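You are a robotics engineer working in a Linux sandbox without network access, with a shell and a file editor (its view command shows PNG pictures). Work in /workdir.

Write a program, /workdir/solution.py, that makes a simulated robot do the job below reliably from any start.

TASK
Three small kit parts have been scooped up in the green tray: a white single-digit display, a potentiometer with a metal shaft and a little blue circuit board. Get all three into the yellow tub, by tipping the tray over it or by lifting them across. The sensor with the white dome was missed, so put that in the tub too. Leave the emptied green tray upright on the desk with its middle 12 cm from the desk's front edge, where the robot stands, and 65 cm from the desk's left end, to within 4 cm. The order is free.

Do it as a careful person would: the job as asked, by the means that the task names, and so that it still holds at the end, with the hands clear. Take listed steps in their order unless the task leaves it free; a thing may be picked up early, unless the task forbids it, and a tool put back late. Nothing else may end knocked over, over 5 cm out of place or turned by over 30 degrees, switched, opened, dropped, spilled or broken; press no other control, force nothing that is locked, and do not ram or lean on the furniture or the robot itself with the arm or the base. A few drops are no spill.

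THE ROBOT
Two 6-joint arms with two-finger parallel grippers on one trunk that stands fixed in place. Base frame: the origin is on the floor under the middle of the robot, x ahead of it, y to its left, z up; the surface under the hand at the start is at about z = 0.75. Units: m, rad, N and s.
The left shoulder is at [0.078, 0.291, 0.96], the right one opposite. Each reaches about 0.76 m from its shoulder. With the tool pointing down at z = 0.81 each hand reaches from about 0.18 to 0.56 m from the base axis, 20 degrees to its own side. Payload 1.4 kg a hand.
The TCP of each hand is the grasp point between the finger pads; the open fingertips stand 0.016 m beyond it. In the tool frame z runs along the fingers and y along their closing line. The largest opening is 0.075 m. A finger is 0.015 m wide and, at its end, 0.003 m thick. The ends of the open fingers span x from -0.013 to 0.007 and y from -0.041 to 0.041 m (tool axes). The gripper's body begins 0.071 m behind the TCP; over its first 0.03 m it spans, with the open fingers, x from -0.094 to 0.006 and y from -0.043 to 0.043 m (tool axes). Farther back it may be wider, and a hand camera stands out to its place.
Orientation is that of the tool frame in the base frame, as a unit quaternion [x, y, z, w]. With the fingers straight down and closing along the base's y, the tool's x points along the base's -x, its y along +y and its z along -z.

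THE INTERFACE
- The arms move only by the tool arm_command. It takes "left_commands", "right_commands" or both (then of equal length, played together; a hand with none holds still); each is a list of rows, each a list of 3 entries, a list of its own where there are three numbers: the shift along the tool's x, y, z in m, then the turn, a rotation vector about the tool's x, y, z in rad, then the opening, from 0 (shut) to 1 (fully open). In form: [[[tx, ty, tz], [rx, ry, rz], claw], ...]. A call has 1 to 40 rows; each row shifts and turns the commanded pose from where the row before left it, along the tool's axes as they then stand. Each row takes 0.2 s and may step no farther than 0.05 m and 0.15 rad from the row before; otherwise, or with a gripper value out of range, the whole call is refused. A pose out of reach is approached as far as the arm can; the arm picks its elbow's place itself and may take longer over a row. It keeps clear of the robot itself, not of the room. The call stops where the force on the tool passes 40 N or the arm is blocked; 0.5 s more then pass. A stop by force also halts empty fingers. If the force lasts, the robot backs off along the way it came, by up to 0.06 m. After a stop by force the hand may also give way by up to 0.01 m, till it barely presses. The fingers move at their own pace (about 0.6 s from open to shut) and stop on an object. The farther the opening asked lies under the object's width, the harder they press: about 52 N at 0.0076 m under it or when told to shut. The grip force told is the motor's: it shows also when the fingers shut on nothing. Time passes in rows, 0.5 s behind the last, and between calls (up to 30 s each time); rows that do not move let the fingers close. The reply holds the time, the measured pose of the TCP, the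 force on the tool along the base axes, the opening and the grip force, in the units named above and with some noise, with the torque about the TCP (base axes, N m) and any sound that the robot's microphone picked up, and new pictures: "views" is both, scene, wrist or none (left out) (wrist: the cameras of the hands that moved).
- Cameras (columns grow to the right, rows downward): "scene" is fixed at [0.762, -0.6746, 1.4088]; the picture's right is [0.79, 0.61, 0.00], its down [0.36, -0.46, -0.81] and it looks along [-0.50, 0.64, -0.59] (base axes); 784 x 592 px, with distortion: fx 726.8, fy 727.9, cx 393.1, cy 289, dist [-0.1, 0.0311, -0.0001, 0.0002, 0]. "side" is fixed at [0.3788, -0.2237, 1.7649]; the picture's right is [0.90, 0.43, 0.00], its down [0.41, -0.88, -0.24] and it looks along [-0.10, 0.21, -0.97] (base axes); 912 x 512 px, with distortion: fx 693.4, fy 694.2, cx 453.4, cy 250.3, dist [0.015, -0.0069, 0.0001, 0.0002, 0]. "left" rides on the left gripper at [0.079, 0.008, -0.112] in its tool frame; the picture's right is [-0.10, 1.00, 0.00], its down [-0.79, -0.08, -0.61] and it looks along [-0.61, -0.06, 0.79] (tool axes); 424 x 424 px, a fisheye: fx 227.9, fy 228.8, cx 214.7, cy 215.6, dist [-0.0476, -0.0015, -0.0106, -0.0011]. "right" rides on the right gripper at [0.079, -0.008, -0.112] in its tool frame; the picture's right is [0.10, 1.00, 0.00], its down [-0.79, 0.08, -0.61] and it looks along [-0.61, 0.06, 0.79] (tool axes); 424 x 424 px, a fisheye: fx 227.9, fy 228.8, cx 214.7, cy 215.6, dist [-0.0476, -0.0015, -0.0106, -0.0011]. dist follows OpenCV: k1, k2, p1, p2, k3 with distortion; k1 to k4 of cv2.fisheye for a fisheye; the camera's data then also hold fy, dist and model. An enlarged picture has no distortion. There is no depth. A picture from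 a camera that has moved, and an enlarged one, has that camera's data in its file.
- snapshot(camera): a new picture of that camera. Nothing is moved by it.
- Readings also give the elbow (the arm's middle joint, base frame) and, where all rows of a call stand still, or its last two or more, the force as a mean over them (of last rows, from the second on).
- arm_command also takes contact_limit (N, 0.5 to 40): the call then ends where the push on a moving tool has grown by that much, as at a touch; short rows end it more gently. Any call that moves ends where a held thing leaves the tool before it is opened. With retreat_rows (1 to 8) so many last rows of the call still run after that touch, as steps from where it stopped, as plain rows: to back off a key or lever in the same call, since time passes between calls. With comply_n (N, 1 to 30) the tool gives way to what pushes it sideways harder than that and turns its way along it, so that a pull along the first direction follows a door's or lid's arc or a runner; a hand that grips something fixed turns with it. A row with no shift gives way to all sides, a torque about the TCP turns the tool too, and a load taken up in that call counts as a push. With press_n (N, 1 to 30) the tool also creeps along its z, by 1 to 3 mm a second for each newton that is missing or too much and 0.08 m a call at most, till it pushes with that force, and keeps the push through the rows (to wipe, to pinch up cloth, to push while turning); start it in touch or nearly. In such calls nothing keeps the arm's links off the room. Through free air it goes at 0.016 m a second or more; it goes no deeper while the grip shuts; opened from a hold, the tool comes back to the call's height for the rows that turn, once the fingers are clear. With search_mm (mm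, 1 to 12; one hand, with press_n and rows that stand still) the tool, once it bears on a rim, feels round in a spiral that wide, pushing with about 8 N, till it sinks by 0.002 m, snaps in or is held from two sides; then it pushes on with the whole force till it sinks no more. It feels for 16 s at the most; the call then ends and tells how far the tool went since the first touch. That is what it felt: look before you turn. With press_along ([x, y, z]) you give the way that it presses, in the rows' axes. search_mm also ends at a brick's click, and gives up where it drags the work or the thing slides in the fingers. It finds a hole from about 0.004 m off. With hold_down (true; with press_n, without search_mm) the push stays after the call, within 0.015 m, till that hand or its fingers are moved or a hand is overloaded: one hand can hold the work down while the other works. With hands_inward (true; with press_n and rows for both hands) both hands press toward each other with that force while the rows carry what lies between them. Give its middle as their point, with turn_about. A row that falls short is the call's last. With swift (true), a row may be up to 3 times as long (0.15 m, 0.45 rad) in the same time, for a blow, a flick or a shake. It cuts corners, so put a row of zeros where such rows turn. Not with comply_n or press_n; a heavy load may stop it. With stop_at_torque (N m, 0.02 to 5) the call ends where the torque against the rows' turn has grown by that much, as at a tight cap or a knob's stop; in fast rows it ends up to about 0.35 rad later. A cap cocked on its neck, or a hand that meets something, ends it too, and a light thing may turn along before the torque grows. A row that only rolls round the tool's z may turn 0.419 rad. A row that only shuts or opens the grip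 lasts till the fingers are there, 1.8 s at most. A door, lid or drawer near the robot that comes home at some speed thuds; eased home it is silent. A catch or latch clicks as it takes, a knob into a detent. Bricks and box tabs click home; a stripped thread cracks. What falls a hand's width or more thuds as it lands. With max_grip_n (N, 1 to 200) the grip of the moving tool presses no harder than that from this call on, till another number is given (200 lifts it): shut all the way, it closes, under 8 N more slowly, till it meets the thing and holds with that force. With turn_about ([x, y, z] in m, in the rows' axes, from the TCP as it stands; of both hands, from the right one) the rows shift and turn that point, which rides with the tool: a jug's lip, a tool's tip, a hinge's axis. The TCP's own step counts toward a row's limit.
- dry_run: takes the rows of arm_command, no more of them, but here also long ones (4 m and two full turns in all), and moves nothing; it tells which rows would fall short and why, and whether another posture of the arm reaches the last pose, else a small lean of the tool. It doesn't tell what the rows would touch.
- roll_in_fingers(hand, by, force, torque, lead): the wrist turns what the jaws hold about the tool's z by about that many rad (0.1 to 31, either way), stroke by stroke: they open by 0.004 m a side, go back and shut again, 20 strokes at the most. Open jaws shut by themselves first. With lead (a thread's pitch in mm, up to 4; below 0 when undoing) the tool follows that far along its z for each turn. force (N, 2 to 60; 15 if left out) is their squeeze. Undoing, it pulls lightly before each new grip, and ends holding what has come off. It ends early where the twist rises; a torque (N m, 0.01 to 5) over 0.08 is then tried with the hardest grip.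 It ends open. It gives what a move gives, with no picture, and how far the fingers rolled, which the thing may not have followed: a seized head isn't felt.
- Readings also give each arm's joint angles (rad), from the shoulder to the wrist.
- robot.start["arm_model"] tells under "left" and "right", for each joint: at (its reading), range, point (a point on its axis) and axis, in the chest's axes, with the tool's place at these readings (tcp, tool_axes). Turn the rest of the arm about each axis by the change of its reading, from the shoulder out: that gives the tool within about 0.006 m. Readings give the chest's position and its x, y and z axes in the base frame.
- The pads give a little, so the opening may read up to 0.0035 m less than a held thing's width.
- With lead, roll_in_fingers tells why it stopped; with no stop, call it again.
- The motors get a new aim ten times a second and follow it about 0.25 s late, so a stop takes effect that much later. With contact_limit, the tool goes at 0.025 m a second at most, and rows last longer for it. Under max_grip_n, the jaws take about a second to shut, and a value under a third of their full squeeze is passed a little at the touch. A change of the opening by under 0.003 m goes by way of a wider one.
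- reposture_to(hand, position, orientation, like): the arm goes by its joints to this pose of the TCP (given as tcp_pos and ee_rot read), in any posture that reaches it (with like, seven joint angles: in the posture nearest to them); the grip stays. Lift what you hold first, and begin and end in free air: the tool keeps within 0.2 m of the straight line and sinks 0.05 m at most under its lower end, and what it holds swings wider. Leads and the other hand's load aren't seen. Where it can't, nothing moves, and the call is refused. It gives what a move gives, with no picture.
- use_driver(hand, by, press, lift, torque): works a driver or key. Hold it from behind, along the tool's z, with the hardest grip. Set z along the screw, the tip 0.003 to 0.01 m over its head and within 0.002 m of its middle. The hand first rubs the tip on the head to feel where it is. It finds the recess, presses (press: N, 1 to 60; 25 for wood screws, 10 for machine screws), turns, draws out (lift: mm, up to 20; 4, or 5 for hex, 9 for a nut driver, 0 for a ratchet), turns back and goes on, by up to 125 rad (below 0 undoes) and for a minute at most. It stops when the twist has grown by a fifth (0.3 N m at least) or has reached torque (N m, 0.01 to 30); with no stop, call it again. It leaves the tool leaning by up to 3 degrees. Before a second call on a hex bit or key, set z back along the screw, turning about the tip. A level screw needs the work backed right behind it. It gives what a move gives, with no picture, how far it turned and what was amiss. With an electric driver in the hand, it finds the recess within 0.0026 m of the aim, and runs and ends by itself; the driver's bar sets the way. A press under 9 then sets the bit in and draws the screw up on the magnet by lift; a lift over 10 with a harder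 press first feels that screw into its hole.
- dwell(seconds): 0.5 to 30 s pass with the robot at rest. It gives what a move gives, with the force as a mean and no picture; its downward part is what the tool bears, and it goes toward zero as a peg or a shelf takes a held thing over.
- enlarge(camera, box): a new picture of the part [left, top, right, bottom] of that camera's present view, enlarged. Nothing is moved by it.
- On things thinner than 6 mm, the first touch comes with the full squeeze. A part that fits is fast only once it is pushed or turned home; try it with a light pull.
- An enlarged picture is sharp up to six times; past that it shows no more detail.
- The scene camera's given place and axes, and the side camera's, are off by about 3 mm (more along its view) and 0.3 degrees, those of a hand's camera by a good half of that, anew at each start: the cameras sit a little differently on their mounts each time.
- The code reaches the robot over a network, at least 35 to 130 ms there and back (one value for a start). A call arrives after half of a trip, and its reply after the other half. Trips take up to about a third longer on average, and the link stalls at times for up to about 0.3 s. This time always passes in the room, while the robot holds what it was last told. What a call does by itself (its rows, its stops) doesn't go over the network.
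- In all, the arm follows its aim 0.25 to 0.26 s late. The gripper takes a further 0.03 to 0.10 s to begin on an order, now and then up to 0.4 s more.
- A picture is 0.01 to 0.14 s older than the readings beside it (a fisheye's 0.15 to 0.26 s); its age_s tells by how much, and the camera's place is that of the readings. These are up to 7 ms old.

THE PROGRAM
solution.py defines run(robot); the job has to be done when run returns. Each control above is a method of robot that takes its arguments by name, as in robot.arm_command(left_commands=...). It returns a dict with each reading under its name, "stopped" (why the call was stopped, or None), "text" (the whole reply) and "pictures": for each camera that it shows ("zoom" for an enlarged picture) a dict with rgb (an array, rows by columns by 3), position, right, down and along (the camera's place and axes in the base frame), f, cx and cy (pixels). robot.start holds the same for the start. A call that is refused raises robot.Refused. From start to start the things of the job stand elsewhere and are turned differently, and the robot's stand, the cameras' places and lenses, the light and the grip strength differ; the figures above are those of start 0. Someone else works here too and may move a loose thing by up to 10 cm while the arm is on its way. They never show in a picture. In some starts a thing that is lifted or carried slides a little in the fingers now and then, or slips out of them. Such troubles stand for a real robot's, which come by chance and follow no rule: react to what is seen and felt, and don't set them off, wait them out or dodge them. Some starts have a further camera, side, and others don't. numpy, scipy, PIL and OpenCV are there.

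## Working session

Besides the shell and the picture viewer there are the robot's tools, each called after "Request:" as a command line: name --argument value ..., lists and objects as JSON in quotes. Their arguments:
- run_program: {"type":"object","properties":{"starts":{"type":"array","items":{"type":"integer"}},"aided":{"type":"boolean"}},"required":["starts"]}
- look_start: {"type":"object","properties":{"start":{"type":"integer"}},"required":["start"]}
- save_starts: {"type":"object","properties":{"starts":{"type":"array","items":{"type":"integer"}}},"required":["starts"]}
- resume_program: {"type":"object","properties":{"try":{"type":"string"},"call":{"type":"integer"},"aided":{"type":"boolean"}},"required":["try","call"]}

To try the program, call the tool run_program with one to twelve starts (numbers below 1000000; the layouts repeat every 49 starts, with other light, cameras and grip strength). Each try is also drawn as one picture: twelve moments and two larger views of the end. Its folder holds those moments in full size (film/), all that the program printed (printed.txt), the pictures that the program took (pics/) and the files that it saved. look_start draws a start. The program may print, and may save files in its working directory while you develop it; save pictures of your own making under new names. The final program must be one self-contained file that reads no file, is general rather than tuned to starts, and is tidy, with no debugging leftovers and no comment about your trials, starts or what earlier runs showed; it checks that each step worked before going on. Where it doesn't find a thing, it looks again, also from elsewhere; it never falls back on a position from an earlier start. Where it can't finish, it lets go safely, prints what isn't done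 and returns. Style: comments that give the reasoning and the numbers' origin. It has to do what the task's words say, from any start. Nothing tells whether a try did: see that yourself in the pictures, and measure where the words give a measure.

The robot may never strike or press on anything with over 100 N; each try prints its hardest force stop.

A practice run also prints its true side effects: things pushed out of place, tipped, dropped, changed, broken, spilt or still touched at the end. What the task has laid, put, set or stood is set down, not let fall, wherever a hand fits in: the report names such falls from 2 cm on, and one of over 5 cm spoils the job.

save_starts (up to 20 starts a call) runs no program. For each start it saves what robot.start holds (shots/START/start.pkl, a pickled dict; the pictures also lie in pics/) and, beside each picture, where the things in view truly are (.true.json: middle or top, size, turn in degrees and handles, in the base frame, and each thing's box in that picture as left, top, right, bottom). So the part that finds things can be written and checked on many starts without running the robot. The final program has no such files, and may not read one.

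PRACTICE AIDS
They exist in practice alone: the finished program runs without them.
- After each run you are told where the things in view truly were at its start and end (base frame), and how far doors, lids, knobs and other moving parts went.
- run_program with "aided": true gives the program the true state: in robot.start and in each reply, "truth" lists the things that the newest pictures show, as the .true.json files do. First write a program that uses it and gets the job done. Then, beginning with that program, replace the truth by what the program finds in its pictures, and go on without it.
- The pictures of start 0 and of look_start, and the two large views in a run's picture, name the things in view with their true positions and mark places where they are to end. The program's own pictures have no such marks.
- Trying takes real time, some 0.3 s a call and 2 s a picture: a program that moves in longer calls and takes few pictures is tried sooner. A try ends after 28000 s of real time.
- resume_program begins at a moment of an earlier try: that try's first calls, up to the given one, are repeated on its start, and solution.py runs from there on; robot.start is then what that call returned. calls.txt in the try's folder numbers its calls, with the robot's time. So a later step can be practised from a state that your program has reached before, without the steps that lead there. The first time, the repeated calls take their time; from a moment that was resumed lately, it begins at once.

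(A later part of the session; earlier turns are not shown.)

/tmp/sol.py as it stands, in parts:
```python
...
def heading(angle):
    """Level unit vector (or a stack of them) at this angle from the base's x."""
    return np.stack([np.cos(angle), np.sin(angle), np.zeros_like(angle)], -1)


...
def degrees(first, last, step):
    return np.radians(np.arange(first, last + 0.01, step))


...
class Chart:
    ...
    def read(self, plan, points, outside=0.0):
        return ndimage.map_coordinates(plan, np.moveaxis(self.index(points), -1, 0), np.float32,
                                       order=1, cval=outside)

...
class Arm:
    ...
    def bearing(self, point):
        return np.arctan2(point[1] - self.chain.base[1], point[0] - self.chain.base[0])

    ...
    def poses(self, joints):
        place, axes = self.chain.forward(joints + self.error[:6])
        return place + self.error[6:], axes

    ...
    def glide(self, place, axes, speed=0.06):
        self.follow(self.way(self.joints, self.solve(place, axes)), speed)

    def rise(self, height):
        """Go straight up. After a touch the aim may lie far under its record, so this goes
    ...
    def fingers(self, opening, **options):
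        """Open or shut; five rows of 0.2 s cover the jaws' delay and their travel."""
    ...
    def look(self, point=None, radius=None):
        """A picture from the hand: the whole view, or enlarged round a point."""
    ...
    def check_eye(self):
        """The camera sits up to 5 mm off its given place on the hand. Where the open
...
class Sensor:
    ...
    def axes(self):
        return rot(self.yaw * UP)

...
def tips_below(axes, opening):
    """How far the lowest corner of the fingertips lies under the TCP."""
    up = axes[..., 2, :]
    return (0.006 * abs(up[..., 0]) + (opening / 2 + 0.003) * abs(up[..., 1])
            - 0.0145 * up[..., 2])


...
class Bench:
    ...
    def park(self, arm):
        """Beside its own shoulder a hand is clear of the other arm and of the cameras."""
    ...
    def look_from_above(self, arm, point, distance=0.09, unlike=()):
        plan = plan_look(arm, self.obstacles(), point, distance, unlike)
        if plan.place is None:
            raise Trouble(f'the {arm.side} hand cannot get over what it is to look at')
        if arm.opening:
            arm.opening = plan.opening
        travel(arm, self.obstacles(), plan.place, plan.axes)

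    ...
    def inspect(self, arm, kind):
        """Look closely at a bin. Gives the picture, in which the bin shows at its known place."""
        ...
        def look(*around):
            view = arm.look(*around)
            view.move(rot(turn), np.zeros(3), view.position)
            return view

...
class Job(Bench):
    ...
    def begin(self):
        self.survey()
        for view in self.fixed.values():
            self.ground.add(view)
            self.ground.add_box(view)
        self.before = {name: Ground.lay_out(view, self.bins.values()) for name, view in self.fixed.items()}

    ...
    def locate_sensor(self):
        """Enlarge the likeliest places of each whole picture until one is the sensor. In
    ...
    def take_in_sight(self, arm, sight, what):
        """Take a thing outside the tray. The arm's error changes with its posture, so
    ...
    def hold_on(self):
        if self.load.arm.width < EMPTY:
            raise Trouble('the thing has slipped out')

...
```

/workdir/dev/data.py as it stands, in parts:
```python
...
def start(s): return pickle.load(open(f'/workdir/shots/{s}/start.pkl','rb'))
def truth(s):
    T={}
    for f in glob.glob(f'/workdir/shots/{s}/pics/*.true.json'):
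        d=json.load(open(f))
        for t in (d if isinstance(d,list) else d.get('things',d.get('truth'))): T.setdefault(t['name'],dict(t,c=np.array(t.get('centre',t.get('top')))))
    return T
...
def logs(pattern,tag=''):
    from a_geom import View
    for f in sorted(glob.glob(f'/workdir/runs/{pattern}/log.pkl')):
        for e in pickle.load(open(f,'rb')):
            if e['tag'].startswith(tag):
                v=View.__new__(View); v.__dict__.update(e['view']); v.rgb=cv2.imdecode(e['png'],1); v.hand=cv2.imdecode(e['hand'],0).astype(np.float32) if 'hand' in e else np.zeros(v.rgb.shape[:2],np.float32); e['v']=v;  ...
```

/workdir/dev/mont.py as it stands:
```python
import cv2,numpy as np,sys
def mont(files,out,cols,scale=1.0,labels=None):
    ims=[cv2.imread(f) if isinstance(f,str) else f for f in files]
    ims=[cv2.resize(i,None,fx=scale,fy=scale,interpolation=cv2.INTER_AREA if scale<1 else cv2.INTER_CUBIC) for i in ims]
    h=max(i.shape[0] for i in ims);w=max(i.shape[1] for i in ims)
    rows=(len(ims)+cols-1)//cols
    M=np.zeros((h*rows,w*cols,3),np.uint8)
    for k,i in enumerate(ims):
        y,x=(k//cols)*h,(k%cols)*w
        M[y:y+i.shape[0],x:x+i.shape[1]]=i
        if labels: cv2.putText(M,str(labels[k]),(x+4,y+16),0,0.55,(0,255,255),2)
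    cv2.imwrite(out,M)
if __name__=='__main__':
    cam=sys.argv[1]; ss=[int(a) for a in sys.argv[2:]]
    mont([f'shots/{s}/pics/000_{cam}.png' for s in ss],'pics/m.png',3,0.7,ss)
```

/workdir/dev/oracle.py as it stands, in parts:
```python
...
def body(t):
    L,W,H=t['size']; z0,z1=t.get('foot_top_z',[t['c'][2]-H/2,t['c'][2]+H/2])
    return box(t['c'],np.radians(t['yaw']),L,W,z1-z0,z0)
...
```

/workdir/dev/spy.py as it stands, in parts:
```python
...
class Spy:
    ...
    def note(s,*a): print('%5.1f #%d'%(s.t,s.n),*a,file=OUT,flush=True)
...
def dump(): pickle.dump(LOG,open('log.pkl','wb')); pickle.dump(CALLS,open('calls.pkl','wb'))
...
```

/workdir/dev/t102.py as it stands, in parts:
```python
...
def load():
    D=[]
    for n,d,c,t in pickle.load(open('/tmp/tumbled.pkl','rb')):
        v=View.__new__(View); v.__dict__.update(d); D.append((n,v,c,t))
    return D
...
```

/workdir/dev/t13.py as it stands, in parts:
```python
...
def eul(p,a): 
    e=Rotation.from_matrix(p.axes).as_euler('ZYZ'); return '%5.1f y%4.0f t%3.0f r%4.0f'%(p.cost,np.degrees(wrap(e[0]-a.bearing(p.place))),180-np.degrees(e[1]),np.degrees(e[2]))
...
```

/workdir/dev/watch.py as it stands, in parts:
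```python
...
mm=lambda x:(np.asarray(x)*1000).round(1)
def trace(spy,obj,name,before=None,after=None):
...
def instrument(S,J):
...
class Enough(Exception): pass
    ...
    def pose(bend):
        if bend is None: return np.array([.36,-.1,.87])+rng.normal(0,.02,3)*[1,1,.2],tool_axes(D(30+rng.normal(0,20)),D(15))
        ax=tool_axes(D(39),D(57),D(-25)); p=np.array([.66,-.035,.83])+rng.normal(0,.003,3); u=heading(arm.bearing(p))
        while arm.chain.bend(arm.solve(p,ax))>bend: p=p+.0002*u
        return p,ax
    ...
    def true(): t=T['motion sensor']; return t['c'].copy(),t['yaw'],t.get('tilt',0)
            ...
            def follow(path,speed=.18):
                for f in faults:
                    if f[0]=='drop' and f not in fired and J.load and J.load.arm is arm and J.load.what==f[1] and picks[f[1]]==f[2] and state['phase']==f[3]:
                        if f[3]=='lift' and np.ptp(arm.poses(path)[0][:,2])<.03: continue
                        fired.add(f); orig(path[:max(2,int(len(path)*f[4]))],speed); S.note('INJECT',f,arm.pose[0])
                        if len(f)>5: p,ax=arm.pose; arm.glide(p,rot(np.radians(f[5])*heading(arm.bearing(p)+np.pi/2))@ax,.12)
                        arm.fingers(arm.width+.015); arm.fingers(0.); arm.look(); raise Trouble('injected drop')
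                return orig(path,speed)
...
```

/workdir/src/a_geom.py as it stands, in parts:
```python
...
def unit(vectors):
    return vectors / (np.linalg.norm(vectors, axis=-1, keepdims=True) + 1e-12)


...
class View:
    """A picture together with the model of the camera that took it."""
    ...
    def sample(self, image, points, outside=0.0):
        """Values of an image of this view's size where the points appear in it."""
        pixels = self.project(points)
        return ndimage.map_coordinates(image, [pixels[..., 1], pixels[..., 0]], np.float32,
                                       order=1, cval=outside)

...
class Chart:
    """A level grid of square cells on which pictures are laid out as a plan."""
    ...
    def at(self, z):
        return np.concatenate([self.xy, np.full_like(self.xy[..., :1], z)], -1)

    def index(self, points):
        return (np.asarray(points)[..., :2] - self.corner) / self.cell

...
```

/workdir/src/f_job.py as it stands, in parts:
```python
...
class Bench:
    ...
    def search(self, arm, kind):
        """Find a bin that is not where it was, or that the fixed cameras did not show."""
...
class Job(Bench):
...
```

```bash
cd /workdir; for s in 3 4 22; do echo == $s; grep -A40 INJECT runs/058_start$s/notes.txt | grep -v "survey\|eye\|share" | cut -c1-190; done; echo == 47; grep -v "survey\|eye\|share\|fit_sensor" runs/058_start47/notes.txt | cut -c1-190 | head -70
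```

```text
== 3
125.7 #83 INJECT ('drop', 'sensor', 1, 'lift', 0.7, 25) [ 0.6554 -0.1141  0.8152]
128.3 #84    MOVED motion sensor [ 0.663 -0.113  0.812] -> [ 0.576 -0.131  0.802] -36.0 24
130.0 #85    MOVED motion sensor [ 0.576 -0.131  0.802] -> [ 0.563 -0.142  0.771] -3.0 38
130.0 #85   fingers 0.0394 0.0392
133.8 #86   fingers 0.0 0.0
134.8 #88 TROUBLE pick injected drop
134.8 #88 == recover
136.4 #89   fingers 0.0 0.0
138.2 #90   fingers 0.02 0.02
152.7 #98 inspect right yellow tub [-3.2  5.9] -0.4 [0.1 0.1 0.2 0.4 0.2 2.5] [-1.  3. -1.]
152.7 #98 count {'part': 3} 0
152.7 #98 == fetch_sensor
157.5 #102   newcomers [array([ 0.549, -0.146]), array([ 0.659, -0.108]), array([ 0.744, -0.092])]
157.5 #102   stray at [ 0.5494 -0.1464  0.758 ]
181.0 #111   tumbled 3 230 > 280 err [-1.2  5.9 -0.9] tilt 37 38 low 3.6 slant [30, 71, 54]
181.0 #111   tumbled 3 201 > 279 err [-0.6  6.2 -1.8] tilt 36 38 low 2.3 slant [30, 71, 54]
181.0 #111   tumbled 3 198 > 193 err [-1.1  5.6 -0.7] tilt 34 38 low 4.2 slant [30, 71, 54]
185.8 #113   tumbled 1 280 > 316 err [-1.6  5.6 -1.2] tilt 39 38 low 3.0 slant [57]
193.2 #116   tumbled 1 280 > 296 err [-3.2  6.5 -0.3] tilt 38 38 low 2.7 slant [44]
201.1 #122 approach right 1.4   4.3 y  68 t 20 r  -1 o 32.1 err [-0.4 -0.6  1.1] bend 0.59
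203.2 #123   fingers 0.0 0.0244
204.6 #124    MOVED motion sensor [ 0.565 -0.141  0.772] -> [ 0.563 -0.144  0.791] -6.0 37
206.5 #125 == deliver
211.8 #126    MOVED motion sensor [ 0.564 -0.146  0.844] -> [ 0.317 -0.102  0.851] -54.0 34
212.8 #128 glance yellow tub (array([-1.3,  0.7]), np.float64(-0.1)) [-1.2  6.3] -0.4
216.8 #130 approach right 0.9   2.9 y   0 t 16 r   0 o 33.4 err [-0.8  0.4 -0.2] bend 1.99
218.6 #131    MOVED motion sensor [ 0.316 -0.104  0.78 ] -> [ 0.322 -0.112  0.764] 120.0 138
218.6 #131   fingers 0.0334 0.0332
224.3 #135 inspect right yellow tub [-3.6  6.9] -0.3 [0.2 0.2 0.1 0.3 0.1 2.5] [-1.  3. -0.]
224.3 #135 count {'part': 3, 'sensor': 1} 558
229.3 #139 END ('parts ', array([0.442, 0.11 , 0.763])) ('spent ', array([ 0.306, -0.112,  0.775])) ('motion', array([ 0.322, -0.112,  0.764])) ('single', array([0.425, 0.097, 0.759])) ('pot
== 4
 81.0 #50 INJECT ('drop', 'sensor', 1, 'carry', 0.15, 30) [ 0.6205 -0.0983  0.8411]
 85.7 #51    MOVED motion sensor [ 0.62  -0.091  0.836] -> [ 0.533 -0.114  0.828] -40.0 33
 87.5 #52    MOVED motion sensor [ 0.533 -0.114  0.828] -> [ 0.478 -0.097  0.761] 122.0 146
 87.5 #52   fingers 0.0393 0.0394
 91.0 #53   fingers 0.0 0.0
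 92.1 #55 TROUBLE deliver injected drop
 92.1 #55 == recover
 93.8 #56   fingers 0.0 0.0
107.1 #63 inspect right yellow tub [ 4.7 -2.4] 0.5 [-0.6  0.1  0.1 -0.7 -2.7 -1.7] [ 3. -6. -1.]
107.1 #63 count {'part': 3} 0
107.1 #63 == fetch_sensor
112.6 #67   newcomers [array([ 0.477, -0.1  ]), array([0.601, 0.427]), array([ 0.664, -0.107])]
112.6 #67   stray at [ 0.4772 -0.0996  0.758 ]
137.9 #76   tumbled 3 358 > 311 err [ 7.  -2.8 -0.5] tilt 145 146 low -0.8 slant [20, 62, 51]
137.9 #76   tumbled 3 224 > 241 err [ 6.4 -0.8 -0.4] tilt 124 146 low -2.1 slant [20, 62, 51]
137.9 #76   tumbled 3 314 > 356 err [ 5.6 -0.8 -0.5] tilt 145 146 low -1.0 slant [20, 62, 51]
143.1 #78   tumbled 1 356 > 460 err [ 5.6 -0.6 -0.9] tilt 147 146 low -1.3 slant [53]
149.5 #81   tumbled 1 356 > 457 err [ 4.5 -0.6 -1.1] tilt 144 146 low -1.4 slant [33]
156.7 #86 approach right 1.2   4.5 y  26 t  9 r  28 o 33.2 err [-0.8 -0.1 -0.9] bend 0.99
158.9 #87   fingers 0.0 0.0256
162.8 #89 == deliver
166.7 #90    MOVED motion sensor [ 0.482 -0.097  0.834] -> [ 0.325 -0.053  0.845] 141.0 151
167.8 #92 glance yellow tub (array([-0.8,  0.4]), np.float64(-0.2)) [ 5.2 -1.6] 0.6
173.2 #95    MOVED motion sensor [ 0.322 -0.051  0.778] -> [ 0.324 -0.054  0.777] 141.0 151
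173.2 #95 approach right 0.5   2.8 y   4 t  8 r   1 o 34.6 err [-0.1 -0.5 -0.1] bend 1.61
175.0 #96    MOVED motion sensor [ 0.324 -0.054  0.777] -> [ 0.335 -0.058  0.763] 132.0 136
175.0 #96   fingers 0.0346 0.0346
180.4 #100 inspect right yellow tub [ 3.9 -1. ] 0.6 [-0.6  0.2  0.  -0.8 -2.8 -1.7] [ 3. -7. -0.]
180.4 #100 count {'part': 3, 'sensor': 1} 683
185.7 #104 END ('parts ', array([0.442, 0.11 , 0.763])) ('spent ', array([ 0.332, -0.045,  0.752])) ('motion', array([ 0.335, -0.058,  0.763])) ('single', array([0.425, 0.097, 0.759])) ('pot
== 22
132.4 #90 INJECT ('drop', 'sensor', 1, 'carry', 0.2, 0) [0.6098 0.021  0.8414]
134.9 #92    MOVED motion sensor [0.609 0.024 0.836] -> [ 0.648 -0.036  0.764] -29.0 113
134.9 #92   fingers 0.0394 0.0394
138.3 #93   fingers 0.0 0.0
139.3 #95 TROUBLE deliver injected drop
139.3 #95 == recover
141.0 #96   fingers 0.0 0.0
155.2 #103 inspect right yellow tub [3.7 3.6] 0.2 [ 0.7 -0.2  0.3 -0.2  2.  -2.8] [ 4.  4. -4.]
155.2 #103 count {'part': 3} 0
155.2 #103 == fetch_sensor
161.4 #107   newcomers [array([0.6  , 0.533]), array([ 0.656, -0.024])]
161.4 #107   stray at [ 0.6565 -0.0241  0.758 ]
186.0 #116   tumbled 3 168 > 172 err [ 3.3  3.1 -1.9] tilt 107 113 low 1.2 slant [50, 72, 71]
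186.0 #116   tumbled 3 120 > 107 err [ 3.   2.8 -2.6] tilt 107 113 low 0.7 slant [50, 72, 71]
186.0 #116   tumbled 3 141 > 172 err [ 3.6  3.7 -2. ] tilt 108 113 low 1.3 slant [50, 72, 71]
191.3 #118   tumbled 1 172 > 262 err [ 3.5  3.1 -3.7] tilt 112 113 low -0.6 slant [71]
197.7 #121   tumbled 1 172 > 136 err [ 4.3  3.8 -1.1] tilt 117 113 low 1.9 slant [63]
201.5 #123 approach right 0.9  12.7 y -21 t 43 r  10 o 41.5 err [ 0.3 -0.8 -0.2] bend 0.59
203.5 #124   fingers 0.0 0.0322
204.8 #125    MOVED motion sensor [ 0.65  -0.037  0.766] -> [ 0.643 -0.039  0.783] 168.0 78
206.8 #126 == deliver
213.1 #127    MOVED motion sensor [ 0.644 -0.038  0.832] -> [0.335 0.071 0.853] -133.0 49
214.1 #129 glance yellow tub (array([-0.1, -0.7]), np.float64(-0.2)) [3.3 3.8] 0.5
215.6 #130    MOVED motion sensor [0.335 0.071 0.853] -> [0.334 0.075 0.836] -133.0 50
220.9 #134    MOVED motion sensor [0.334 0.073 0.833] -> [0.337 0.074 0.787] -134.0 50
222.8 #136 approach right 1.0   4.7 y  -8 t 14 r   0 o 41.1 err [ 0.4 -0.8 -0.4] bend 1.14
224.5 #137    MOVED motion sensor [0.336 0.072 0.783] -> [0.332 0.069 0.764] 33.0 143
224.5 #137   fingers 0.0411 0.0415
229.8 #141 inspect right yellow tub [3.3 3.3] 0.3 [ 0.7 -0.2  0.3 -0.3  2.2 -2.8] [ 4.  3. -4.]
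229.8 #141 count {'part': 3, 'sensor': 1} 329
236.1 #145 END ('parts ', array([0.443, 0.21 , 0.763])) ('spent ', array([0.347, 0.085, 0.752])) ('motion', array([0.332, 0.069, 0.764])) ('single', array([0.425, 0.197, 0.759])) ('potent', 
== 47
  7.0 #5 == take_sensor
 23.1 #17   fingers 0.075 0.0749
 30.5 #22 inspect left green tray [-3.2 -2.7] -0.3 [-0.6  0.2  0.1  1.2 -2.4  2.3] [4. 2. 0.]
 36.5 #27 inspect left yellow tub [-3.4 -1.8] -0.6 [-0.2 -0.2  0.4  1.  -2.2  2.6] [ 3.  4. -3.]
 78.5 #51   fingers 0.075 0.0749
 86.1 #56 inspect right yellow tub [-2.1 -1.2] -0.3 [-0.  -0.3  0.  -1.4  0.1  3.4] [-10.  -5.  -3.]
 91.5 #61 inspect right green tray [ 0.8 -1.9] -0.4 [-0.3  0.1 -0.  -0.9 -0.1  3.6] [-7. -4. -2.]
108.0 #70   sharp ('0.50', array([ 3.5,  1.3, -2.7]), np.float64(1.3))
108.0 #70 sight 0.5 [ 0.7165 -0.0597  0.761 ] 325.0
113.5 #73   sharp ('0.42', array([ 1.8,  2.4, -1. ]), np.float64(-1.0))
113.5 #73 sight 0.42 [ 0.7184 -0.0586  0.7617] 324.0
121.0 #77 approach right 1.3  21.4 y  20 t 57 r -24 o 35.2 err [1.  0.3 0.9] bend 0.35
122.0 #79   sharp ('0.47', array([-0.2,  0.1,  0.2]), np.float64(1.2))
122.0 #79   tracked ('0.47', array([-0.1,  0. ,  0.4]), np.float64(1.2))
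128.2 #83   fingers 0.0 0.025
129.6 #84    MOVED motion sensor [ 0.719 -0.058  0.765] -> [ 0.715 -0.061  0.785] -35.0 4
129.6 #84 NEARER 4.7 [ 0.4887 -0.141   0.7732]   4.7 y  20 t 57 r -24
131.6 #85    MOVED motion sensor [ 0.715 -0.061  0.785] -> [ 0.711 -0.088  0.763] 159.0 114
131.6 #85    TEXT stopped in row 7 (right hand): the held thing left the tool; the commanded pose is now the measured one ['stopped in row 7 (right hand): the held thing left the tool; the c
131.6 #85 TROUBLE stand_nearer the right arm was stopped: stopped in row 7 (right hand): the held thing left the tool; the commanded pose is now the measured one
131.6 #85 == recover
133.2 #86   fingers 0.0 0.0
135.0 #87   fingers 0.02 0.02
151.0 #95 inspect right yellow tub [-4.2 -1.9] -0.7 [-0.2 -0.1  0.1 -1.2  0.1  3.7] [-10.  -4.  -3.]
151.0 #95 count {'part': 3} 0
151.0 #95 == fetch_sensor
156.5 #99   newcomers [array([0.648, 0.477]), array([ 0.71 , -0.081])]
156.5 #99   stray at [ 0.7105 -0.081   0.758 ]
181.3 #108   tumbled 3 141 > 48 err [40.1  6.9  3.9] tilt 35 114 low -1.4 slant [51, 71, 71]
181.3 #108   tumbled 3 148 > 77 err [88.4 91.8 -0.3] tilt 156 114 low 1.1 slant [51, 71, 71]
181.3 #108   tumbled 3 130 > 23 err [-16.1   1.5   1.6] tilt 15 114 low 0.0 slant [51, 71, 71]
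181.3 #108 TROUBLE fetch_sensor what looked like the dropped sensor is something else
181.3 #108 == recover
190.8 #112 == fetch_sensor
190.8 #115   newcomers [array([0.649, 0.478]), array([ 0.71 , -0.081])]
190.8 #115   stray at [ 0.6549 -0.0801  0.7621]
217.2 #124   tumbled 3 80 > 28 err [-33.2 -12.   -0.7] tilt 136 114 low 1.3 slant [46, 68, 83]
217.2 #124   tumbled 3 118 > 34 err [ -1.5 -66.5  -1.7] tilt 154 114 low -0.3 slant [46, 68, 83]
217.2 #124   tumbled 3 64 > 96 err [677.  467.8  -8.5] tilt 8 114 low -9.1 slant [46, 68, 83]
217.2 #124 TROUBLE fetch_sensor what looked like the dropped sensor is something else
217.2 #124 == recover
226.1 #128 == fetch_sensor
226.1 #131   newcomers [array([0.648, 0.477]), array([ 0.71 , -0.081])]
236.7 #134   newcomers []
240.6 #137   newcomers []
245.6 #140   newcomers [array([0.75 , 0.594])]
245.6 #140 TROUBLE find_stray the lost sensor is out of sight
245.6 #140 == recover
251.7 #144 == take_sensor
487.5 #309 TROUBLE take_sensor the sensor was not found
487.5 #309 == recover
493.3 #313 == take_sensor
719.9 #478 TROUBLE take_sensor the sensor was not found
719.9 #478 END ('parts ', array([0.492, 0.16 , 0.763])) ('spent ', array([ 0.384, -0.038,  0.775])) ('motion', array([ 0.711, -0.088,  0.763])) ('single', array([0.475, 0.147, 0.759])) ('pot
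```

```bash
cd /workdir/dev; python - <<'EOF'
from data import *
ims=[];lab=[]
for e in logs('058_start47'):
    if 66<=e['n']<=124 and e['tag'] in('zoom right',):
        i=e['v'].rgb[...,::-1]; k=380/max(i.shape[:2]); i=cv2.resize(i,None,fx=k,fy=k,interpolation=cv2.INTER_AREA)[::-1,::-1]
        if e['n'] in(95,): continue
        ims.append(np.ascontiguousarray(i)); lab.append('#%d'%e['n'])
mont(ims[:8],'/tmp/a.png',4,1.0,lab)
EOF
sed -n 76,88p ../runs/058_start47/calls.txt | cut -c1-200; grep -rn "left the tool" ../runs/*/notes.txt ../runs/*/printed.txt | grep -v TEXT | cut -c1-150 | tail -20
```

```text
76 120.0 s arm_command
77 121.0 s arm_command
78 122.0 s dwell
79 122.1 s enlarge
80 123.5 s arm_command
81 124.5 s arm_command
82 125.7 s arm_command
83 128.2 s arm_command
84 129.6 s arm_command
85 131.6 s arm_command
86 133.2 s arm_command
87 135.0 s arm_command
88 136.6 s arm_command
../runs/046_start11/notes.txt:26: 83.6 #48 TROUBLE deliver the right arm was stopped: stopped in row 4 (right hand): the held thing left the tool; the
../runs/046_start23/notes.txt:32:112.2 #62 TROUBLE deliver the right arm was stopped: stopped in row 11 (right hand): the held thing left the tool; th
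../runs/058_start47/notes.txt:43:131.6 #85 TROUBLE stand_nearer the right arm was stopped: stopped in row 7 (right hand): the held thing left the tool
../runs/010_start8/printed.txt:2:TROUBLE the right arm was stopped: stopped in row 4 (right hand): the held thing left the tool; the commanded pose is
../runs/014_start1/printed.txt:5:TROUBLE the right arm was stopped: stopped in row 22 (right hand): the held thing left the tool; the commanded pose i
../runs/014_start23/printed.txt:4:TROUBLE the right arm was stopped: stopped in row 22 (right hand): the held thing left the tool; the commanded pose 
../runs/015_start23/printed.txt:5:the right arm was stopped: stopped in row 9 (right hand): the held thing left the tool; the commanded pose is now th
../runs/027_start26/printed.txt:1:Trouble the right arm was stopped: stopped in row 8 (right hand): the held thing left the tool; the commanded pose i
../runs/028_start988/printed.txt:1: 21.2 y  16 t 57 r -24 err [-0.1  0.  -1.2] T0.04 w26.0 [-6. -4. 73.] y-35.0 t1 Trouble the right arm was stopped: 
../runs/031_start988/printed.txt:1: 24.1 y  15 t 58 r -27 err [-0.4  1.  -0.9] T0.10 w24.5 [-5. -5. 70.] y-35.0 t5 carried w24.5 Trouble the right arm
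../runs/038_start0/printed.txt:12:b_arm.Trouble: the right arm was stopped: stopped in row 2 (right hand): the held thing left the tool; the commanded
../runs/042_start1006/printed.txt:2: 19.4 y  26 t 57 r -23 core [ 4.8 -1.2 10.3] got [ 4.7 -0.5 10.3] h2.1 w24.8 [ 4.  0. 71.] y-22.0 t9 carried w24.8
../runs/043_start1003/printed.txt:2: 21.4 y  15 t 57 r -28 core [ 5.1 -1.6 10.6] got [ 5.2 -2.4 10.4] h0.2 seen [-2.8  1.3  2.9] now [ 4.6 -1.5 10.9] 
../runs/043_start1006/printed.txt:2: 18.9 y  25 t 56 r -23 core [ 4.6 -1.3 10.1] got [ 2.8 -1.8  9.2] h-0.1 seen None now None w23.4 [ 3. -4. 71.] y-1
../runs/043_start991/printed.txt:2: 26.3 y  13 t 58 r -27 core [ 5.5 -1.6 11. ] got [ 5.7 -0.7 12.3] h3.0 seen [-2.2  3.1  1.4] now [ 5.5 -1.6 10.1] w
../runs/046_start11/printed.txt:2:Trouble in deliver: the right arm was stopped: stopped in row 4 (right hand): the held thing left the tool; the comm
../runs/046_start23/printed.txt:2:Trouble in deliver: the right arm was stopped: stopped in row 11 (right hand): the held thing left the tool; the com
../runs/055_start3029/printed.txt:1:Trouble in deliver: the left arm was stopped: stopped in row 14 (left hand): the held thing left the tool; the com
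../runs/055_start3036/printed.txt:1:Trouble in take_sensor: the right arm was stopped: stopped in row 3 (right hand): the held thing left the tool; th
../runs/058_start47/printed.txt:2:Trouble in take_sensor: the right arm was stopped: stopped in row 7 (right hand): the held thing left the tool; the 
```

View /tmp/a.png

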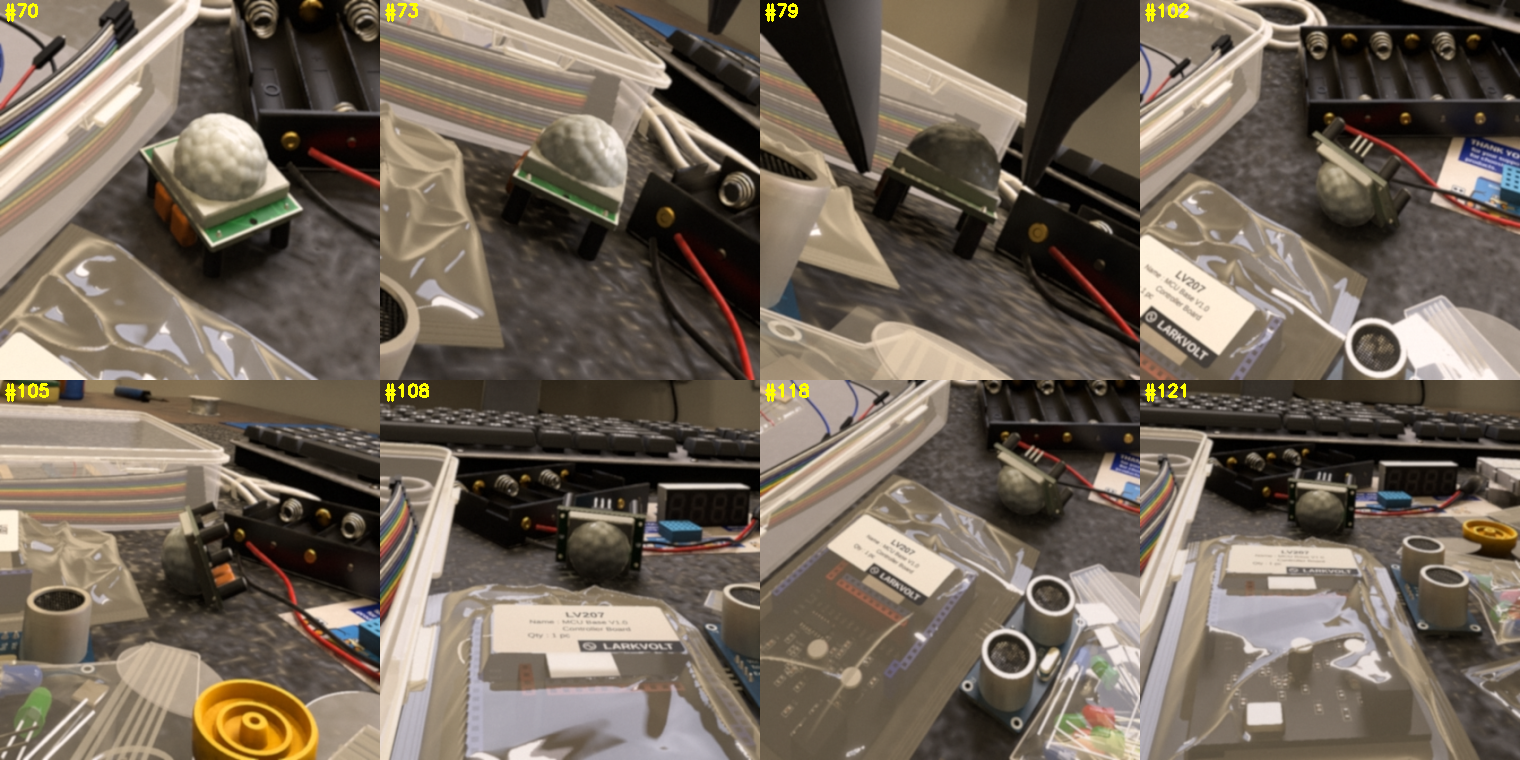

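```bash
cd /workdir; for f in $(grep -l NEARER runs/*/notes.txt); do echo "== $f"; grep -B7 -A3 NEARER $f | grep "approach\|fingers\|MOVED\|TROUBLE\|stood\|tracked" | cut -c1-150; done; python - <<'EOF'
import sys; sys.path.insert(0,'dev')
from data import *
for s in range(49):
    T=truth(s); 
    import json,glob
    c=None
    for f in glob.glob('shots/%d/pics/*.true.json'%s):
        for t in json.load(open(f))['things']:
            if t['name']=='motion sensor': c=t['centre']; y=t['yaw']
    if c:
        r=min(np.hypot(c[0]-.078,c[1]-.291),np.hypot(c[0]-.078,c[1]+.291))
        if r>.62: print(s,c,y,round(r,3))
EOF
```

```text
== runs/047_start1006/notes.txt
 81.4 #40 approach right 1.1  15.2 y  23 t 55 r -21 o 38.4 err [1.1 0.  0.1] bend 0.35
 82.5 #42   tracked ('0.35', array([-0.6,  3.3,  0.1]), np.float64(-0.2))
 88.6 #46   fingers 0.0 0.0257
 90.0 #47    MOVED motion sensor [ 0.719 -0.058  0.765] -> [ 0.714 -0.064  0.784] -35.0 0
 95.2 #48    MOVED motion sensor [ 0.714 -0.064  0.784] -> [ 0.414 -0.176  0.796] -52.0 0
 97.0 #49    MOVED motion sensor [ 0.414 -0.176  0.796] -> [ 0.417 -0.175  0.769] -53.0 1
 98.8 #50    MOVED motion sensor [ 0.417 -0.175  0.769] -> [ 0.42  -0.178  0.762] -53.0 0
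== runs/047_start11/notes.txt
 73.4 #38    MOVED motion sensor [ 0.719 -0.007  0.764] -> [ 0.723 -0.008  0.764] -35.0 0
 74.5 #39 approach right 0.8  25.6 y  14 t 58 r -31 o 37.7 err [ 0.7  0.4 -0.1] bend 0.33
 75.6 #41   tracked ('0.46', array([ 2. ,  2.6, -0.2]), np.float64(0.3))
 81.5 #45   fingers 0.0 0.026
 83.0 #46    MOVED motion sensor [ 0.724 -0.008  0.764] -> [ 0.717 -0.011  0.784] -34.0 1
 86.5 #47    MOVED motion sensor [ 0.717 -0.011  0.784] -> [ 0.499 -0.106  0.797] -35.0 1
 88.3 #48    MOVED motion sensor [ 0.499 -0.106  0.797] -> [ 0.494 -0.109  0.767] -34.0 1
 90.1 #49    MOVED motion sensor [ 0.494 -0.109  0.767] -> [ 0.496 -0.106  0.762] -34.0 0
== runs/047_start23/notes.txt
 95.7 #48 approach right 1.0  24.4 y  17 t 58 r -26 o 38.0 err [ 1.  -0.3  0.1] bend 0.35
 96.7 #50   tracked ('0.33', array([0.7, 3.9, 0.1]), np.float64(0.5))
101.7 #53   fingers 0.0 0.0258
103.1 #54    MOVED motion sensor [ 0.72  -0.007  0.764] -> [ 0.713 -0.014  0.784] -34.0 1
106.5 #55    MOVED motion sensor [ 0.713 -0.014  0.784] -> [ 0.497 -0.107  0.796] -35.0 1
110.2 #57   fingers 0.038 0.0378
112.5 #58   stood [ 0.502  -0.1069  0.7617] 145.0
== runs/047_start25/notes.txt
101.1 #55 approach right 0.7  20.3 y  18 t 57 r -24 o 36.0 err [ 0.3 -0.  -0.6] bend 0.36
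102.2 #57   tracked ('0.43', array([ 1.9,  4.1, -0.7]), np.float64(0.0))
108.2 #61   fingers 0.0 0.0244
109.6 #62    MOVED motion sensor [ 0.721 -0.008  0.765] -> [ 0.715 -0.01   0.785] -34.0 4
113.0 #63    MOVED motion sensor [ 0.715 -0.01   0.785] -> [ 0.504 -0.106  0.791] -17.0 3
116.4 #65   fingers 0.036 0.0364
118.6 #66   stood [ 0.4996 -0.1076  0.7622] 162.0
== runs/054_start1/notes.txt
298.9 #171 approach right 2.0  17.7 y  21 t 56 r -24 o 35.2 err [ 0.1 -0.4 -2. ] bend 0.34
300.0 #173   tracked ('0.34', array([ 0. ,  0.9, -0. ]), np.float64(0.2))
305.4 #177   fingers 0.0 0.0244
307.2 #178    MOVED motion sensor [ 0.72  -0.056  0.765] -> [ 0.712 -0.063  0.782] -34.0 8
310.6 #179    MOVED motion sensor [ 0.712 -0.063  0.782] -> [ 0.496 -0.14   0.795] -34.0 8
314.2 #181   fingers 0.0352 0.0353
316.4 #182   stood [ 0.505  -0.1369  0.7625] 326.0
== runs/054_start25/notes.txt
295.1 #179 approach right 1.3  19.2 y  18 t 56 r -24 o 35.1 err [0.2 1.  0.8] bend 0.35
296.2 #181   tracked ('0.38', array([ 3. ,  1.9, -0.5]), np.float64(-0.2))
301.1 #184   fingers 0.0 0.0242
302.5 #185    MOVED motion sensor [ 0.72  -0.005  0.766] -> [ 0.711 -0.011  0.787] -34.0 8
305.9 #186    MOVED motion sensor [ 0.711 -0.011  0.787] -> [ 0.502 -0.11   0.793] -17.0 8
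309.3 #188   fingers 0.0351 0.0354
311.7 #189   stood [ 0.4995 -0.1077  0.7618] 343.0
== runs/058_start47/notes.txt
121.0 #77 approach right 1.3  21.4 y  20 t 57 r -24 o 35.2 err [1.  0.3 0.9] bend 0.35
122.0 #79   tracked ('0.47', array([-0.1,  0. ,  0.4]), np.float64(1.2))
128.2 #83   fingers 0.0 0.025
129.6 #84    MOVED motion sensor [ 0.719 -0.058  0.765] -> [ 0.715 -0.061  0.785] -35.0 4
131.6 #85    MOVED motion sensor [ 0.715 -0.061  0.785] -> [ 0.711 -0.088  0.763] 159.0 114
131.6 #85 TROUBLE stand_nearer the right arm was stopped: stopped in row 7 (right hand): the held thing left the tool; the commanded pose is now the m
1 [0.719, -0.057, 0.764] -34.0 0.682
5 [0.669, -0.057, 0.764] -34.0 0.636
7 [0.719, -0.107, 0.764] -34.0 0.667
8 [0.719, -0.007, 0.764] -34.0 0.701
9 [0.669, -0.057, 0.764] -34.0 0.636
11 [0.719, -0.007, 0.764] -34.0 0.701
13 [0.669, -0.057, 0.764] -34.0 0.636
15 [0.669, -0.057, 0.764] -34.0 0.636
19 [0.669, -0.057, 0.764] -34.0 0.636
22 [0.669, -0.007, 0.764] -34.0 0.656
23 [0.719, -0.007, 0.764] -34.0 0.701
24 [0.669, -0.057, 0.764] -34.0 0.636
25 [0.719, -0.007, 0.764] -34.0 0.701
26 [0.719, -0.057, 0.764] -34.0 0.682
30 [0.669, -0.057, 0.764] -34.0 0.636
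32 [0.719, -0.107, 0.764] -34.0 0.667
34 [0.669, -0.007, 0.764] -34.0 0.656
38 [0.669, -0.057, 0.764] -34.0 0.636
45 [0.719, -0.057, 0.764] -34.0 0.682
47 [0.719, -0.057, 0.764] -34.0 0.682
```

```bash
cd /workdir/dev; python - <<'EOF'
from data import *
import sys; sys.path.insert(0,'../src')
from a_geom import *
ims=[]
E=logs('058_start47')
for e in E:
    if e['tag']=='zoom right' and e['n'] in(102,118) or e['tag']=='wide right' and e['n']>140 and len(ims)<0:
        v=e['v']; ch=Chart(np.array([.69,-.07,0]),.08,.0003); P=ch.at(.753)
        A=np.stack([v.sample(np.float32(v.rgb[...,j]),P) for j in(2,1,0)],-1); ims.append(np.uint8(A))
S=start(47); v=View(S['pictures']['side']); ch=Chart(np.array([.69,-.07,0]),.08,.0003); P=ch.at(.753)
ims.append(np.uint8(np.stack([v.sample(np.float32(v.rgb[...,j]),P) for j in(2,1,0)],-1)))
for i in ims:
    def px(p): return tuple(np.int32(ch.index(np.array(p)))[::-1].tolist())
    s=np.array([.719,-.057,0]); b=np.array([.078,-.291,0]); u=unit(b-s)
    for d in(0,.02,.04): cv2.circle(i,px(s+d*u),4,(0,0,255),-1)
mont(ims,'/tmp/a.png',3,1.0,['']*3)
import json,glob
seen={}
for f in glob.glob('../shots/47/pics/*.true.json'):
    for t in json.load(open(f))['things']:
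        c=t.get('centre')
        if c and np.hypot(c[0]-.7,c[1]+.07)<.13 and 'size' in t: seen[t['name']+str(c)]=(t['size'],t['yaw'],t.get('foot_top_z'))
for k,v in seen.items(): print(k,v)
EOF
```

```text
motion sensor[0.719, -0.057, 0.764] ([0.025, 0.032, 0.024], -34.0, [0.752, 0.776])
desk[0.75, -0.15, 0.375] ([1.9, 0.98, 0.75], -90.0, [0.0, 0.75])
```

View /tmp/a.png

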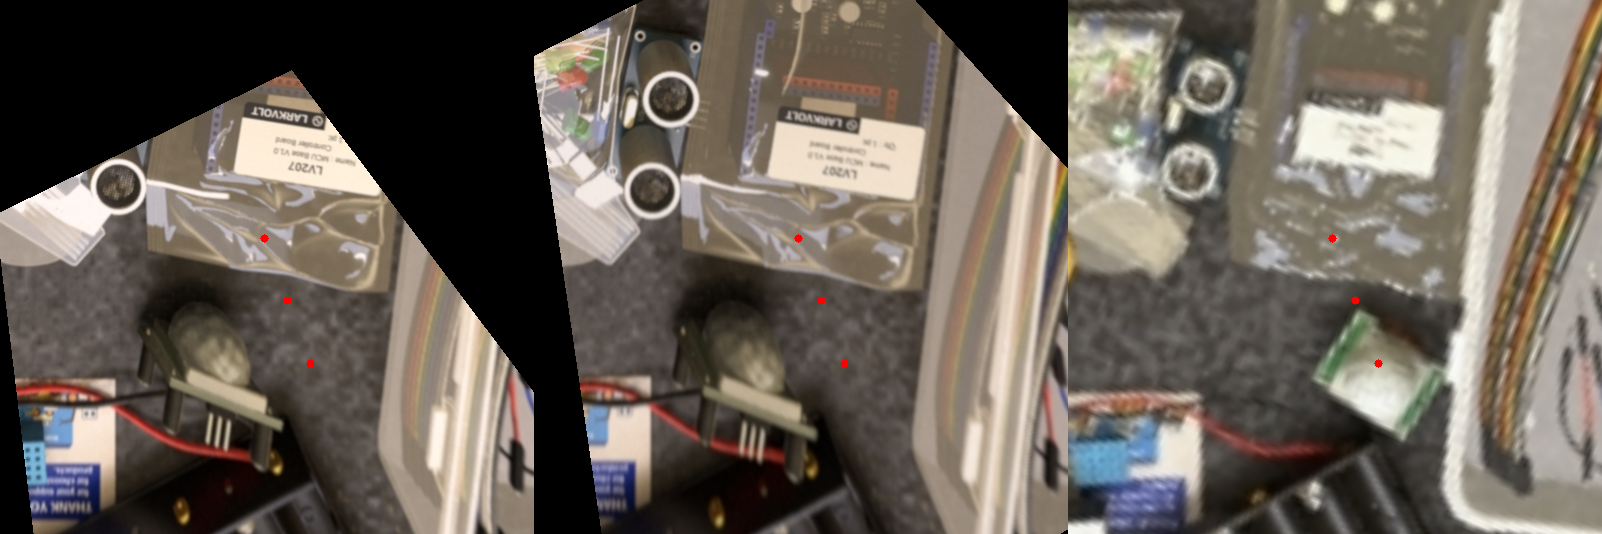

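```bash
cd /workdir/dev; cat stub_pinch.py; cat > t103.py <<'EOF'
from data import *
import sys; sys.path.insert(0,'../src')
from f_job import *
from t13 import eul
import glob
np.set_printoptions(suppress=True,precision=2,linewidth=200)
for run in('058_start47','054_start1','054_start25','047_start25','047_start23','047_start11','047_start1006'):
    C=pickle.load(open('../runs/%s/calls.pkl'%run,'rb'))
    E=[e for e in logs(run) if e['tag']=='zoom right']
    import re
    notes=open('../runs/%s/notes.txt'%run).read().split('\n')
    k=[i for i,l in enumerate(notes) if 'NEARER' in l][0]
    tr=[l for l in notes[:k] if 'tracked' in l][-1]; n=int(re.search(r'#(\d+)',tr)[1]); sg=[l for l in notes[:k] if ' sight ' in l][-1]
    e=[e for e in E if e['n']==n][0]; p,ax=e['pose']; mid=e['at'][0]
    d=np.array(eval(re.search(r'array\((\[.*?\])',tr)[1]))/1000
    core=mid+.0027*UP; o=float(re.search(r' o ([\d.]+)',[l for l in notes[:k] if 'approach' in l][-1])[1])/1000
    print(run,'core(plan)',(core-p)@ax*1000,'seen',(core+d-p)@ax*1000,'tips over floor',(p[2]-tips_below(ax,o)-mid[2]+.0101)*1000,'slope',np.degrees(np.arcsin(ax[2,1])),'cam z',(p+ax@[.085,-.008,-.121])[2]-.014,(p+ax@[.085,-.008,-.121])[:2].round(3).tolist())
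    for c in C:
        if n<c[0]<n+7 and c[1]=='arm_command': print('    ',c[0],len(c[2]['right_commands']),np.array(c[3]['right_tcp_pos'])*1000,c[3]['right_width'],c[3]['right_contact_force'])
EOF
python t103.py
```

```text
import sys; sys.path.insert(0,'/workdir/dev')
import watch
T=[(58,-25,x,z,0) for z in(6,8,10,12) for x in(3,6,9)]+[(61,-35,x,z,0) for z in(4,7,10,12) for x in(6,9,12)]
def run(robot): watch.pinch_map(robot,T)
058_start47 core(plan) [ 5.97 -1.55 10.12] seen [ 5.67 -1.61  9.83] tips over floor 2.7102712826888604 slope -20.2675852939564 cam z 0.7639769948138965 [0.63, -0.183]
     80 2 [717.8 -53.  771. ] 0.0351 [3.7, 0.5, 0.8]
     81 2 [717.6 -53.5 771.3] 0.0351 [1.9, 0.1, 0.5]
     82 2 [718.6 -57.7 772. ] 0.0351 [-15.2, -4.4, 3.5]
     83 5 [719.5 -57.8 773. ] 0.025 [-0.8, 0.9, 1.2]
     84 4 [715.5 -62.  793.7] 0.025 [8.8, 3.9, -2.7]
     85 14 [664.1 -78.4 801.4] 0.013 [-1.6, -0.7, 1.4]
054_start1 core(plan) [ 3.49 -2.78  9.61] seen [ 2.92 -2.3  10.1 ] tips over floor 0.2570767356081544 slope -19.77235929013545 cam z 0.7643220249429956 [0.641, -0.181]
     174 2 [714.4 -56.7 770.2] 0.035 [-4.1, -2.3, 1.1]
     175 2 [714.2 -55.7 770.4] 0.035 [-4.7, -1.8, 1.4]
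     176 2 [714.3 -55.8 770.4] 0.035 [-2.4, -1.3, 1.0]
     177 5 [716.3 -54.9 773.1] 0.0244 [2.8, 0.4, 0.1]
     178 4 [709.8 -65.4 790.6] 0.0244 [-4.5, -1.6, -1.0]
     179 14 [ 492.1 -141.9  801.3] 0.0244 [3.4, 0.8, -2.9]
054_start25 core(plan) [ 6.02 -2.45 10.01] seen [ 4.87 -3.62 13.2 ] tips over floor 2.702150329283228 slope -19.364262115187028 cam z 0.7647068330111765 [0.633, -0.133]
     182 2 [709.9   1.1 790.4] 0.0351 [-9.2, -4.0, 2.7]
     183 2 [713.    2.7 790.8] 0.0351 [9.1, 2.6, 0.1]
     184 5 [715.    2.5 793.4] 0.0242 [0.8, -0.2, 0.8]
     185 4 [705.7  -6.9 816.2] 0.0242 [9.7, 4.7, -2.3]
     186 14 [ 496.1 -109.   816.9] 0.0242 [2.0, 3.0, -3.8]
     187 6 [ 494.5 -108.8  786.1] 0.0242 [-1.8, -0.9, 3.5]
047_start25 core(plan) [ 4.21 -0.93  9.9 ] seen [ 1.93  0.04 13.74] tips over floor 1.4025708735296867 slope -20.016755361202893 cam z 0.7633359296382578 [0.632, -0.135]
     58 2 [712.4  -2.9 791.3] 0.0359 [-11.8, -5.1, 2.1]
     59 2 [713.   -0.4 792. ] 0.0359 [-9.3, -4.1, 3.4]
     60 2 [713.5  -0.2 792.4] 0.0359 [-9.7, -2.9, 1.5]
     61 5 [714.1  -0.2 793.8] 0.0244 [-3.7, -1.0, 0.9]
     62 4 [706.7  -7.5 814.7] 0.0244 [14.9, 6.8, -4.5]
     63 14 [ 496.2 -106.8  815.8] 0.0244 [3.2, 1.7, -2.0]
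047_start23 core(plan) [ 4.68 -0.58  9.98] seen [ 2.02  0.87 12.54] tips over floor 0.7703642211727164 slope -22.47622767588195 cam z 0.7620639842804151 [0.64, -0.138]
     51 2 [710.2 -10.7 778.6] 0.0377 [-4.8, -2.7, 0.5]
     52 2 [709.7  -7.8 778.9] 0.0377 [6.7, 2.1, 0.0]
     53 5 [710.   -6.4 777.5] 0.0258 [6.9, 3.1, 0.3]
     54 4 [704.2 -16.8 798. ] 0.0258 [2.5, 1.0, -1.1]
     55 14 [ 487.5 -108.4  807.6] 0.0258 [3.8, 2.1, -4.6]
     56 6 [ 487.9 -108.9  775.5] 0.0258 [-2.6, -0.3, 3.7]
047_start11 core(plan) [ 5.8  -1.38 10.13] seen [ 4.09 -1.42 12.93] tips over floor 0.3743683133772286 slope -25.427282933831002 cam z 0.7642385701412547 [0.642, -0.134]
     42 2 [714.2  -6.2 779. ] 0.038 [-5.6, -2.8, 2.3]
     43 2 [714.4  -5.9 779.2] 0.038 [1.7, -0.1, 1.7]
     44 2 [714.3  -5.8 779. ] 0.038 [-8.6, -4.0, 2.8]
     45 5 [713.7  -3.9 777.3] 0.026 [-5.3, -2.8, 2.6]
     46 4 [708.3 -10.7 798.8] 0.026 [10.8, 5.2, -2.8]
     47 14 [ 490.5 -106.6  808.6] 0.026 [2.6, 2.8, -3.9]
047_start1006 core(plan) [ 4.24 -0.35  9.25] seen [ 2.2   1.88 10.71] tips over floor 1.9467015536375216 slope -16.806386753852635 cam z 0.7641087932371359 [0.634, -0.181]
     43 2 [713.9 -55.6 775. ] 0.038 [-4.6, -1.8, 2.1]
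     44 2 [714.6 -55.2 776.3] 0.038 [6.2, 2.1, -0.8]
     45 2 [714.2 -54.9 776. ] 0.038 [0.4, -0.2, -0.6]
     46 5 [713.2 -53.7 774.7] 0.0257 [-2.2, -1.4, 1.5]
     47 4 [709.2 -63.5 795.2] 0.0257 [12.3, 4.2, -3.0]
     48 22 [ 408.6 -173.8  803.8] 0.0257 [0.5, 1.0, 2.5]
```

```bash
cd /workdir/dev; cat >> watch.py <<'EOF'

def nod_test(robot,variants,side=True):
    S=Spy(robot,side); J=Job(S); instrument(S,J); T=S.T; st={}
    def true(): t=T['motion sensor']; return t['c'].copy(),t['yaw'],t.get('tilt',0)
    centre=J.centre_on_sensor
    def centre2(arm,plan):
        centre(arm,plan); p,ax=arm.pose; h=p[2]-tips_below(ax,.025)-J.sensor.floor; extra=st['v']; z0=p[2]
        if extra is not None:
            step=np.eye(6)[3]*1e-3; rate=(arm.poses(arm.joints+step)[0][2]-arm.poses(arm.joints)[0][2])
            arm.follow(np.array([arm.joints,arm.joints-step*(h+extra)/rate]),.03)
        print('v',extra,eul(plan,arm),'h%.1f'%mm(h),'sunk%.1f'%mm(z0-arm.pose[0][2]),'F',arm.reading[arm.side+'_contact_force'][2],end=' '); st['z']=arm.pose[0][2]
    J.centre_on_sensor=centre2
    trace(S,J.arms[1],'fingers',after=lambda r,o,**k:k and (st.update(shut=J.arms[1].pose),print('rose%.1f'%mm(J.arms[1].pose[0][2]-st['z']),end=' ')))
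    def stress(plan=None):
        arm,_,g,_=J.load; w=arm.width
        def rel(): arm.look(arm.pose[0],.04); c,y,t=true(); p,ax=arm.pose; return '%s t%d w%.1f'%(mm((c-p)@ax)[[0,2]],t,arm.width*1000)
        arm.rise(g.place[2]+.02); print(rel(),end=' > '); p,ax=arm.pose
        for k in range(3): arm.glide(p-.05*heading(arm.bearing(p))+.006*UP,g.axes,.12); arm.glide(p,g.axes,.12)
        print(rel(),end=' '); J.hold_on()
        arm.glide(g.place+.01*(UP-g.axes[:,2]),g.axes); arm.glide(*st['shut'],speed=.03); arm.fingers(g.opening); J.load=None
        arm.glide(g.place+.01*(UP-g.axes[:,2]),g.axes); arm.glide(g.place+.04*UP,g.axes)
    J.stand_nearer=stress
    try:
        J.begin(); arm=J.arms[1]; J.park(J.arms[0]); arm.fingers(.075); arm.check_eye(); J.inspect(arm,TUB); J.ground.add(arm.look())
        J.sensor=J.locate_sensor(); c0=T['motion sensor']['c']
        for st['v'] in variants:
            J.look_from_above(arm,J.sensor.middle); J.shun.clear(); J.take_in_sight(arm,partial(J.sight_sensor,arm),'sensor')
            if J.load: print('level'); break
            arm.look(J.sensor.middle,.04); c,y,t=true(); print('back',mm(c-c0)[:2],y,t)
    except Trouble as t: print('Trouble',str(t)[:70])
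    except Exception: S.note(traceback.format_exc()); print('CRASH',traceback.format_exc()[-200:])
    dump()
EOF
cat > /workdir/solution.py <<'EOF'
import sys; sys.path.insert(0,'/workdir/dev'); import watch
def run(robot): watch.nod_test(robot,[.0015,.0015,None,None])
EOF
```

```text
(no output)
```

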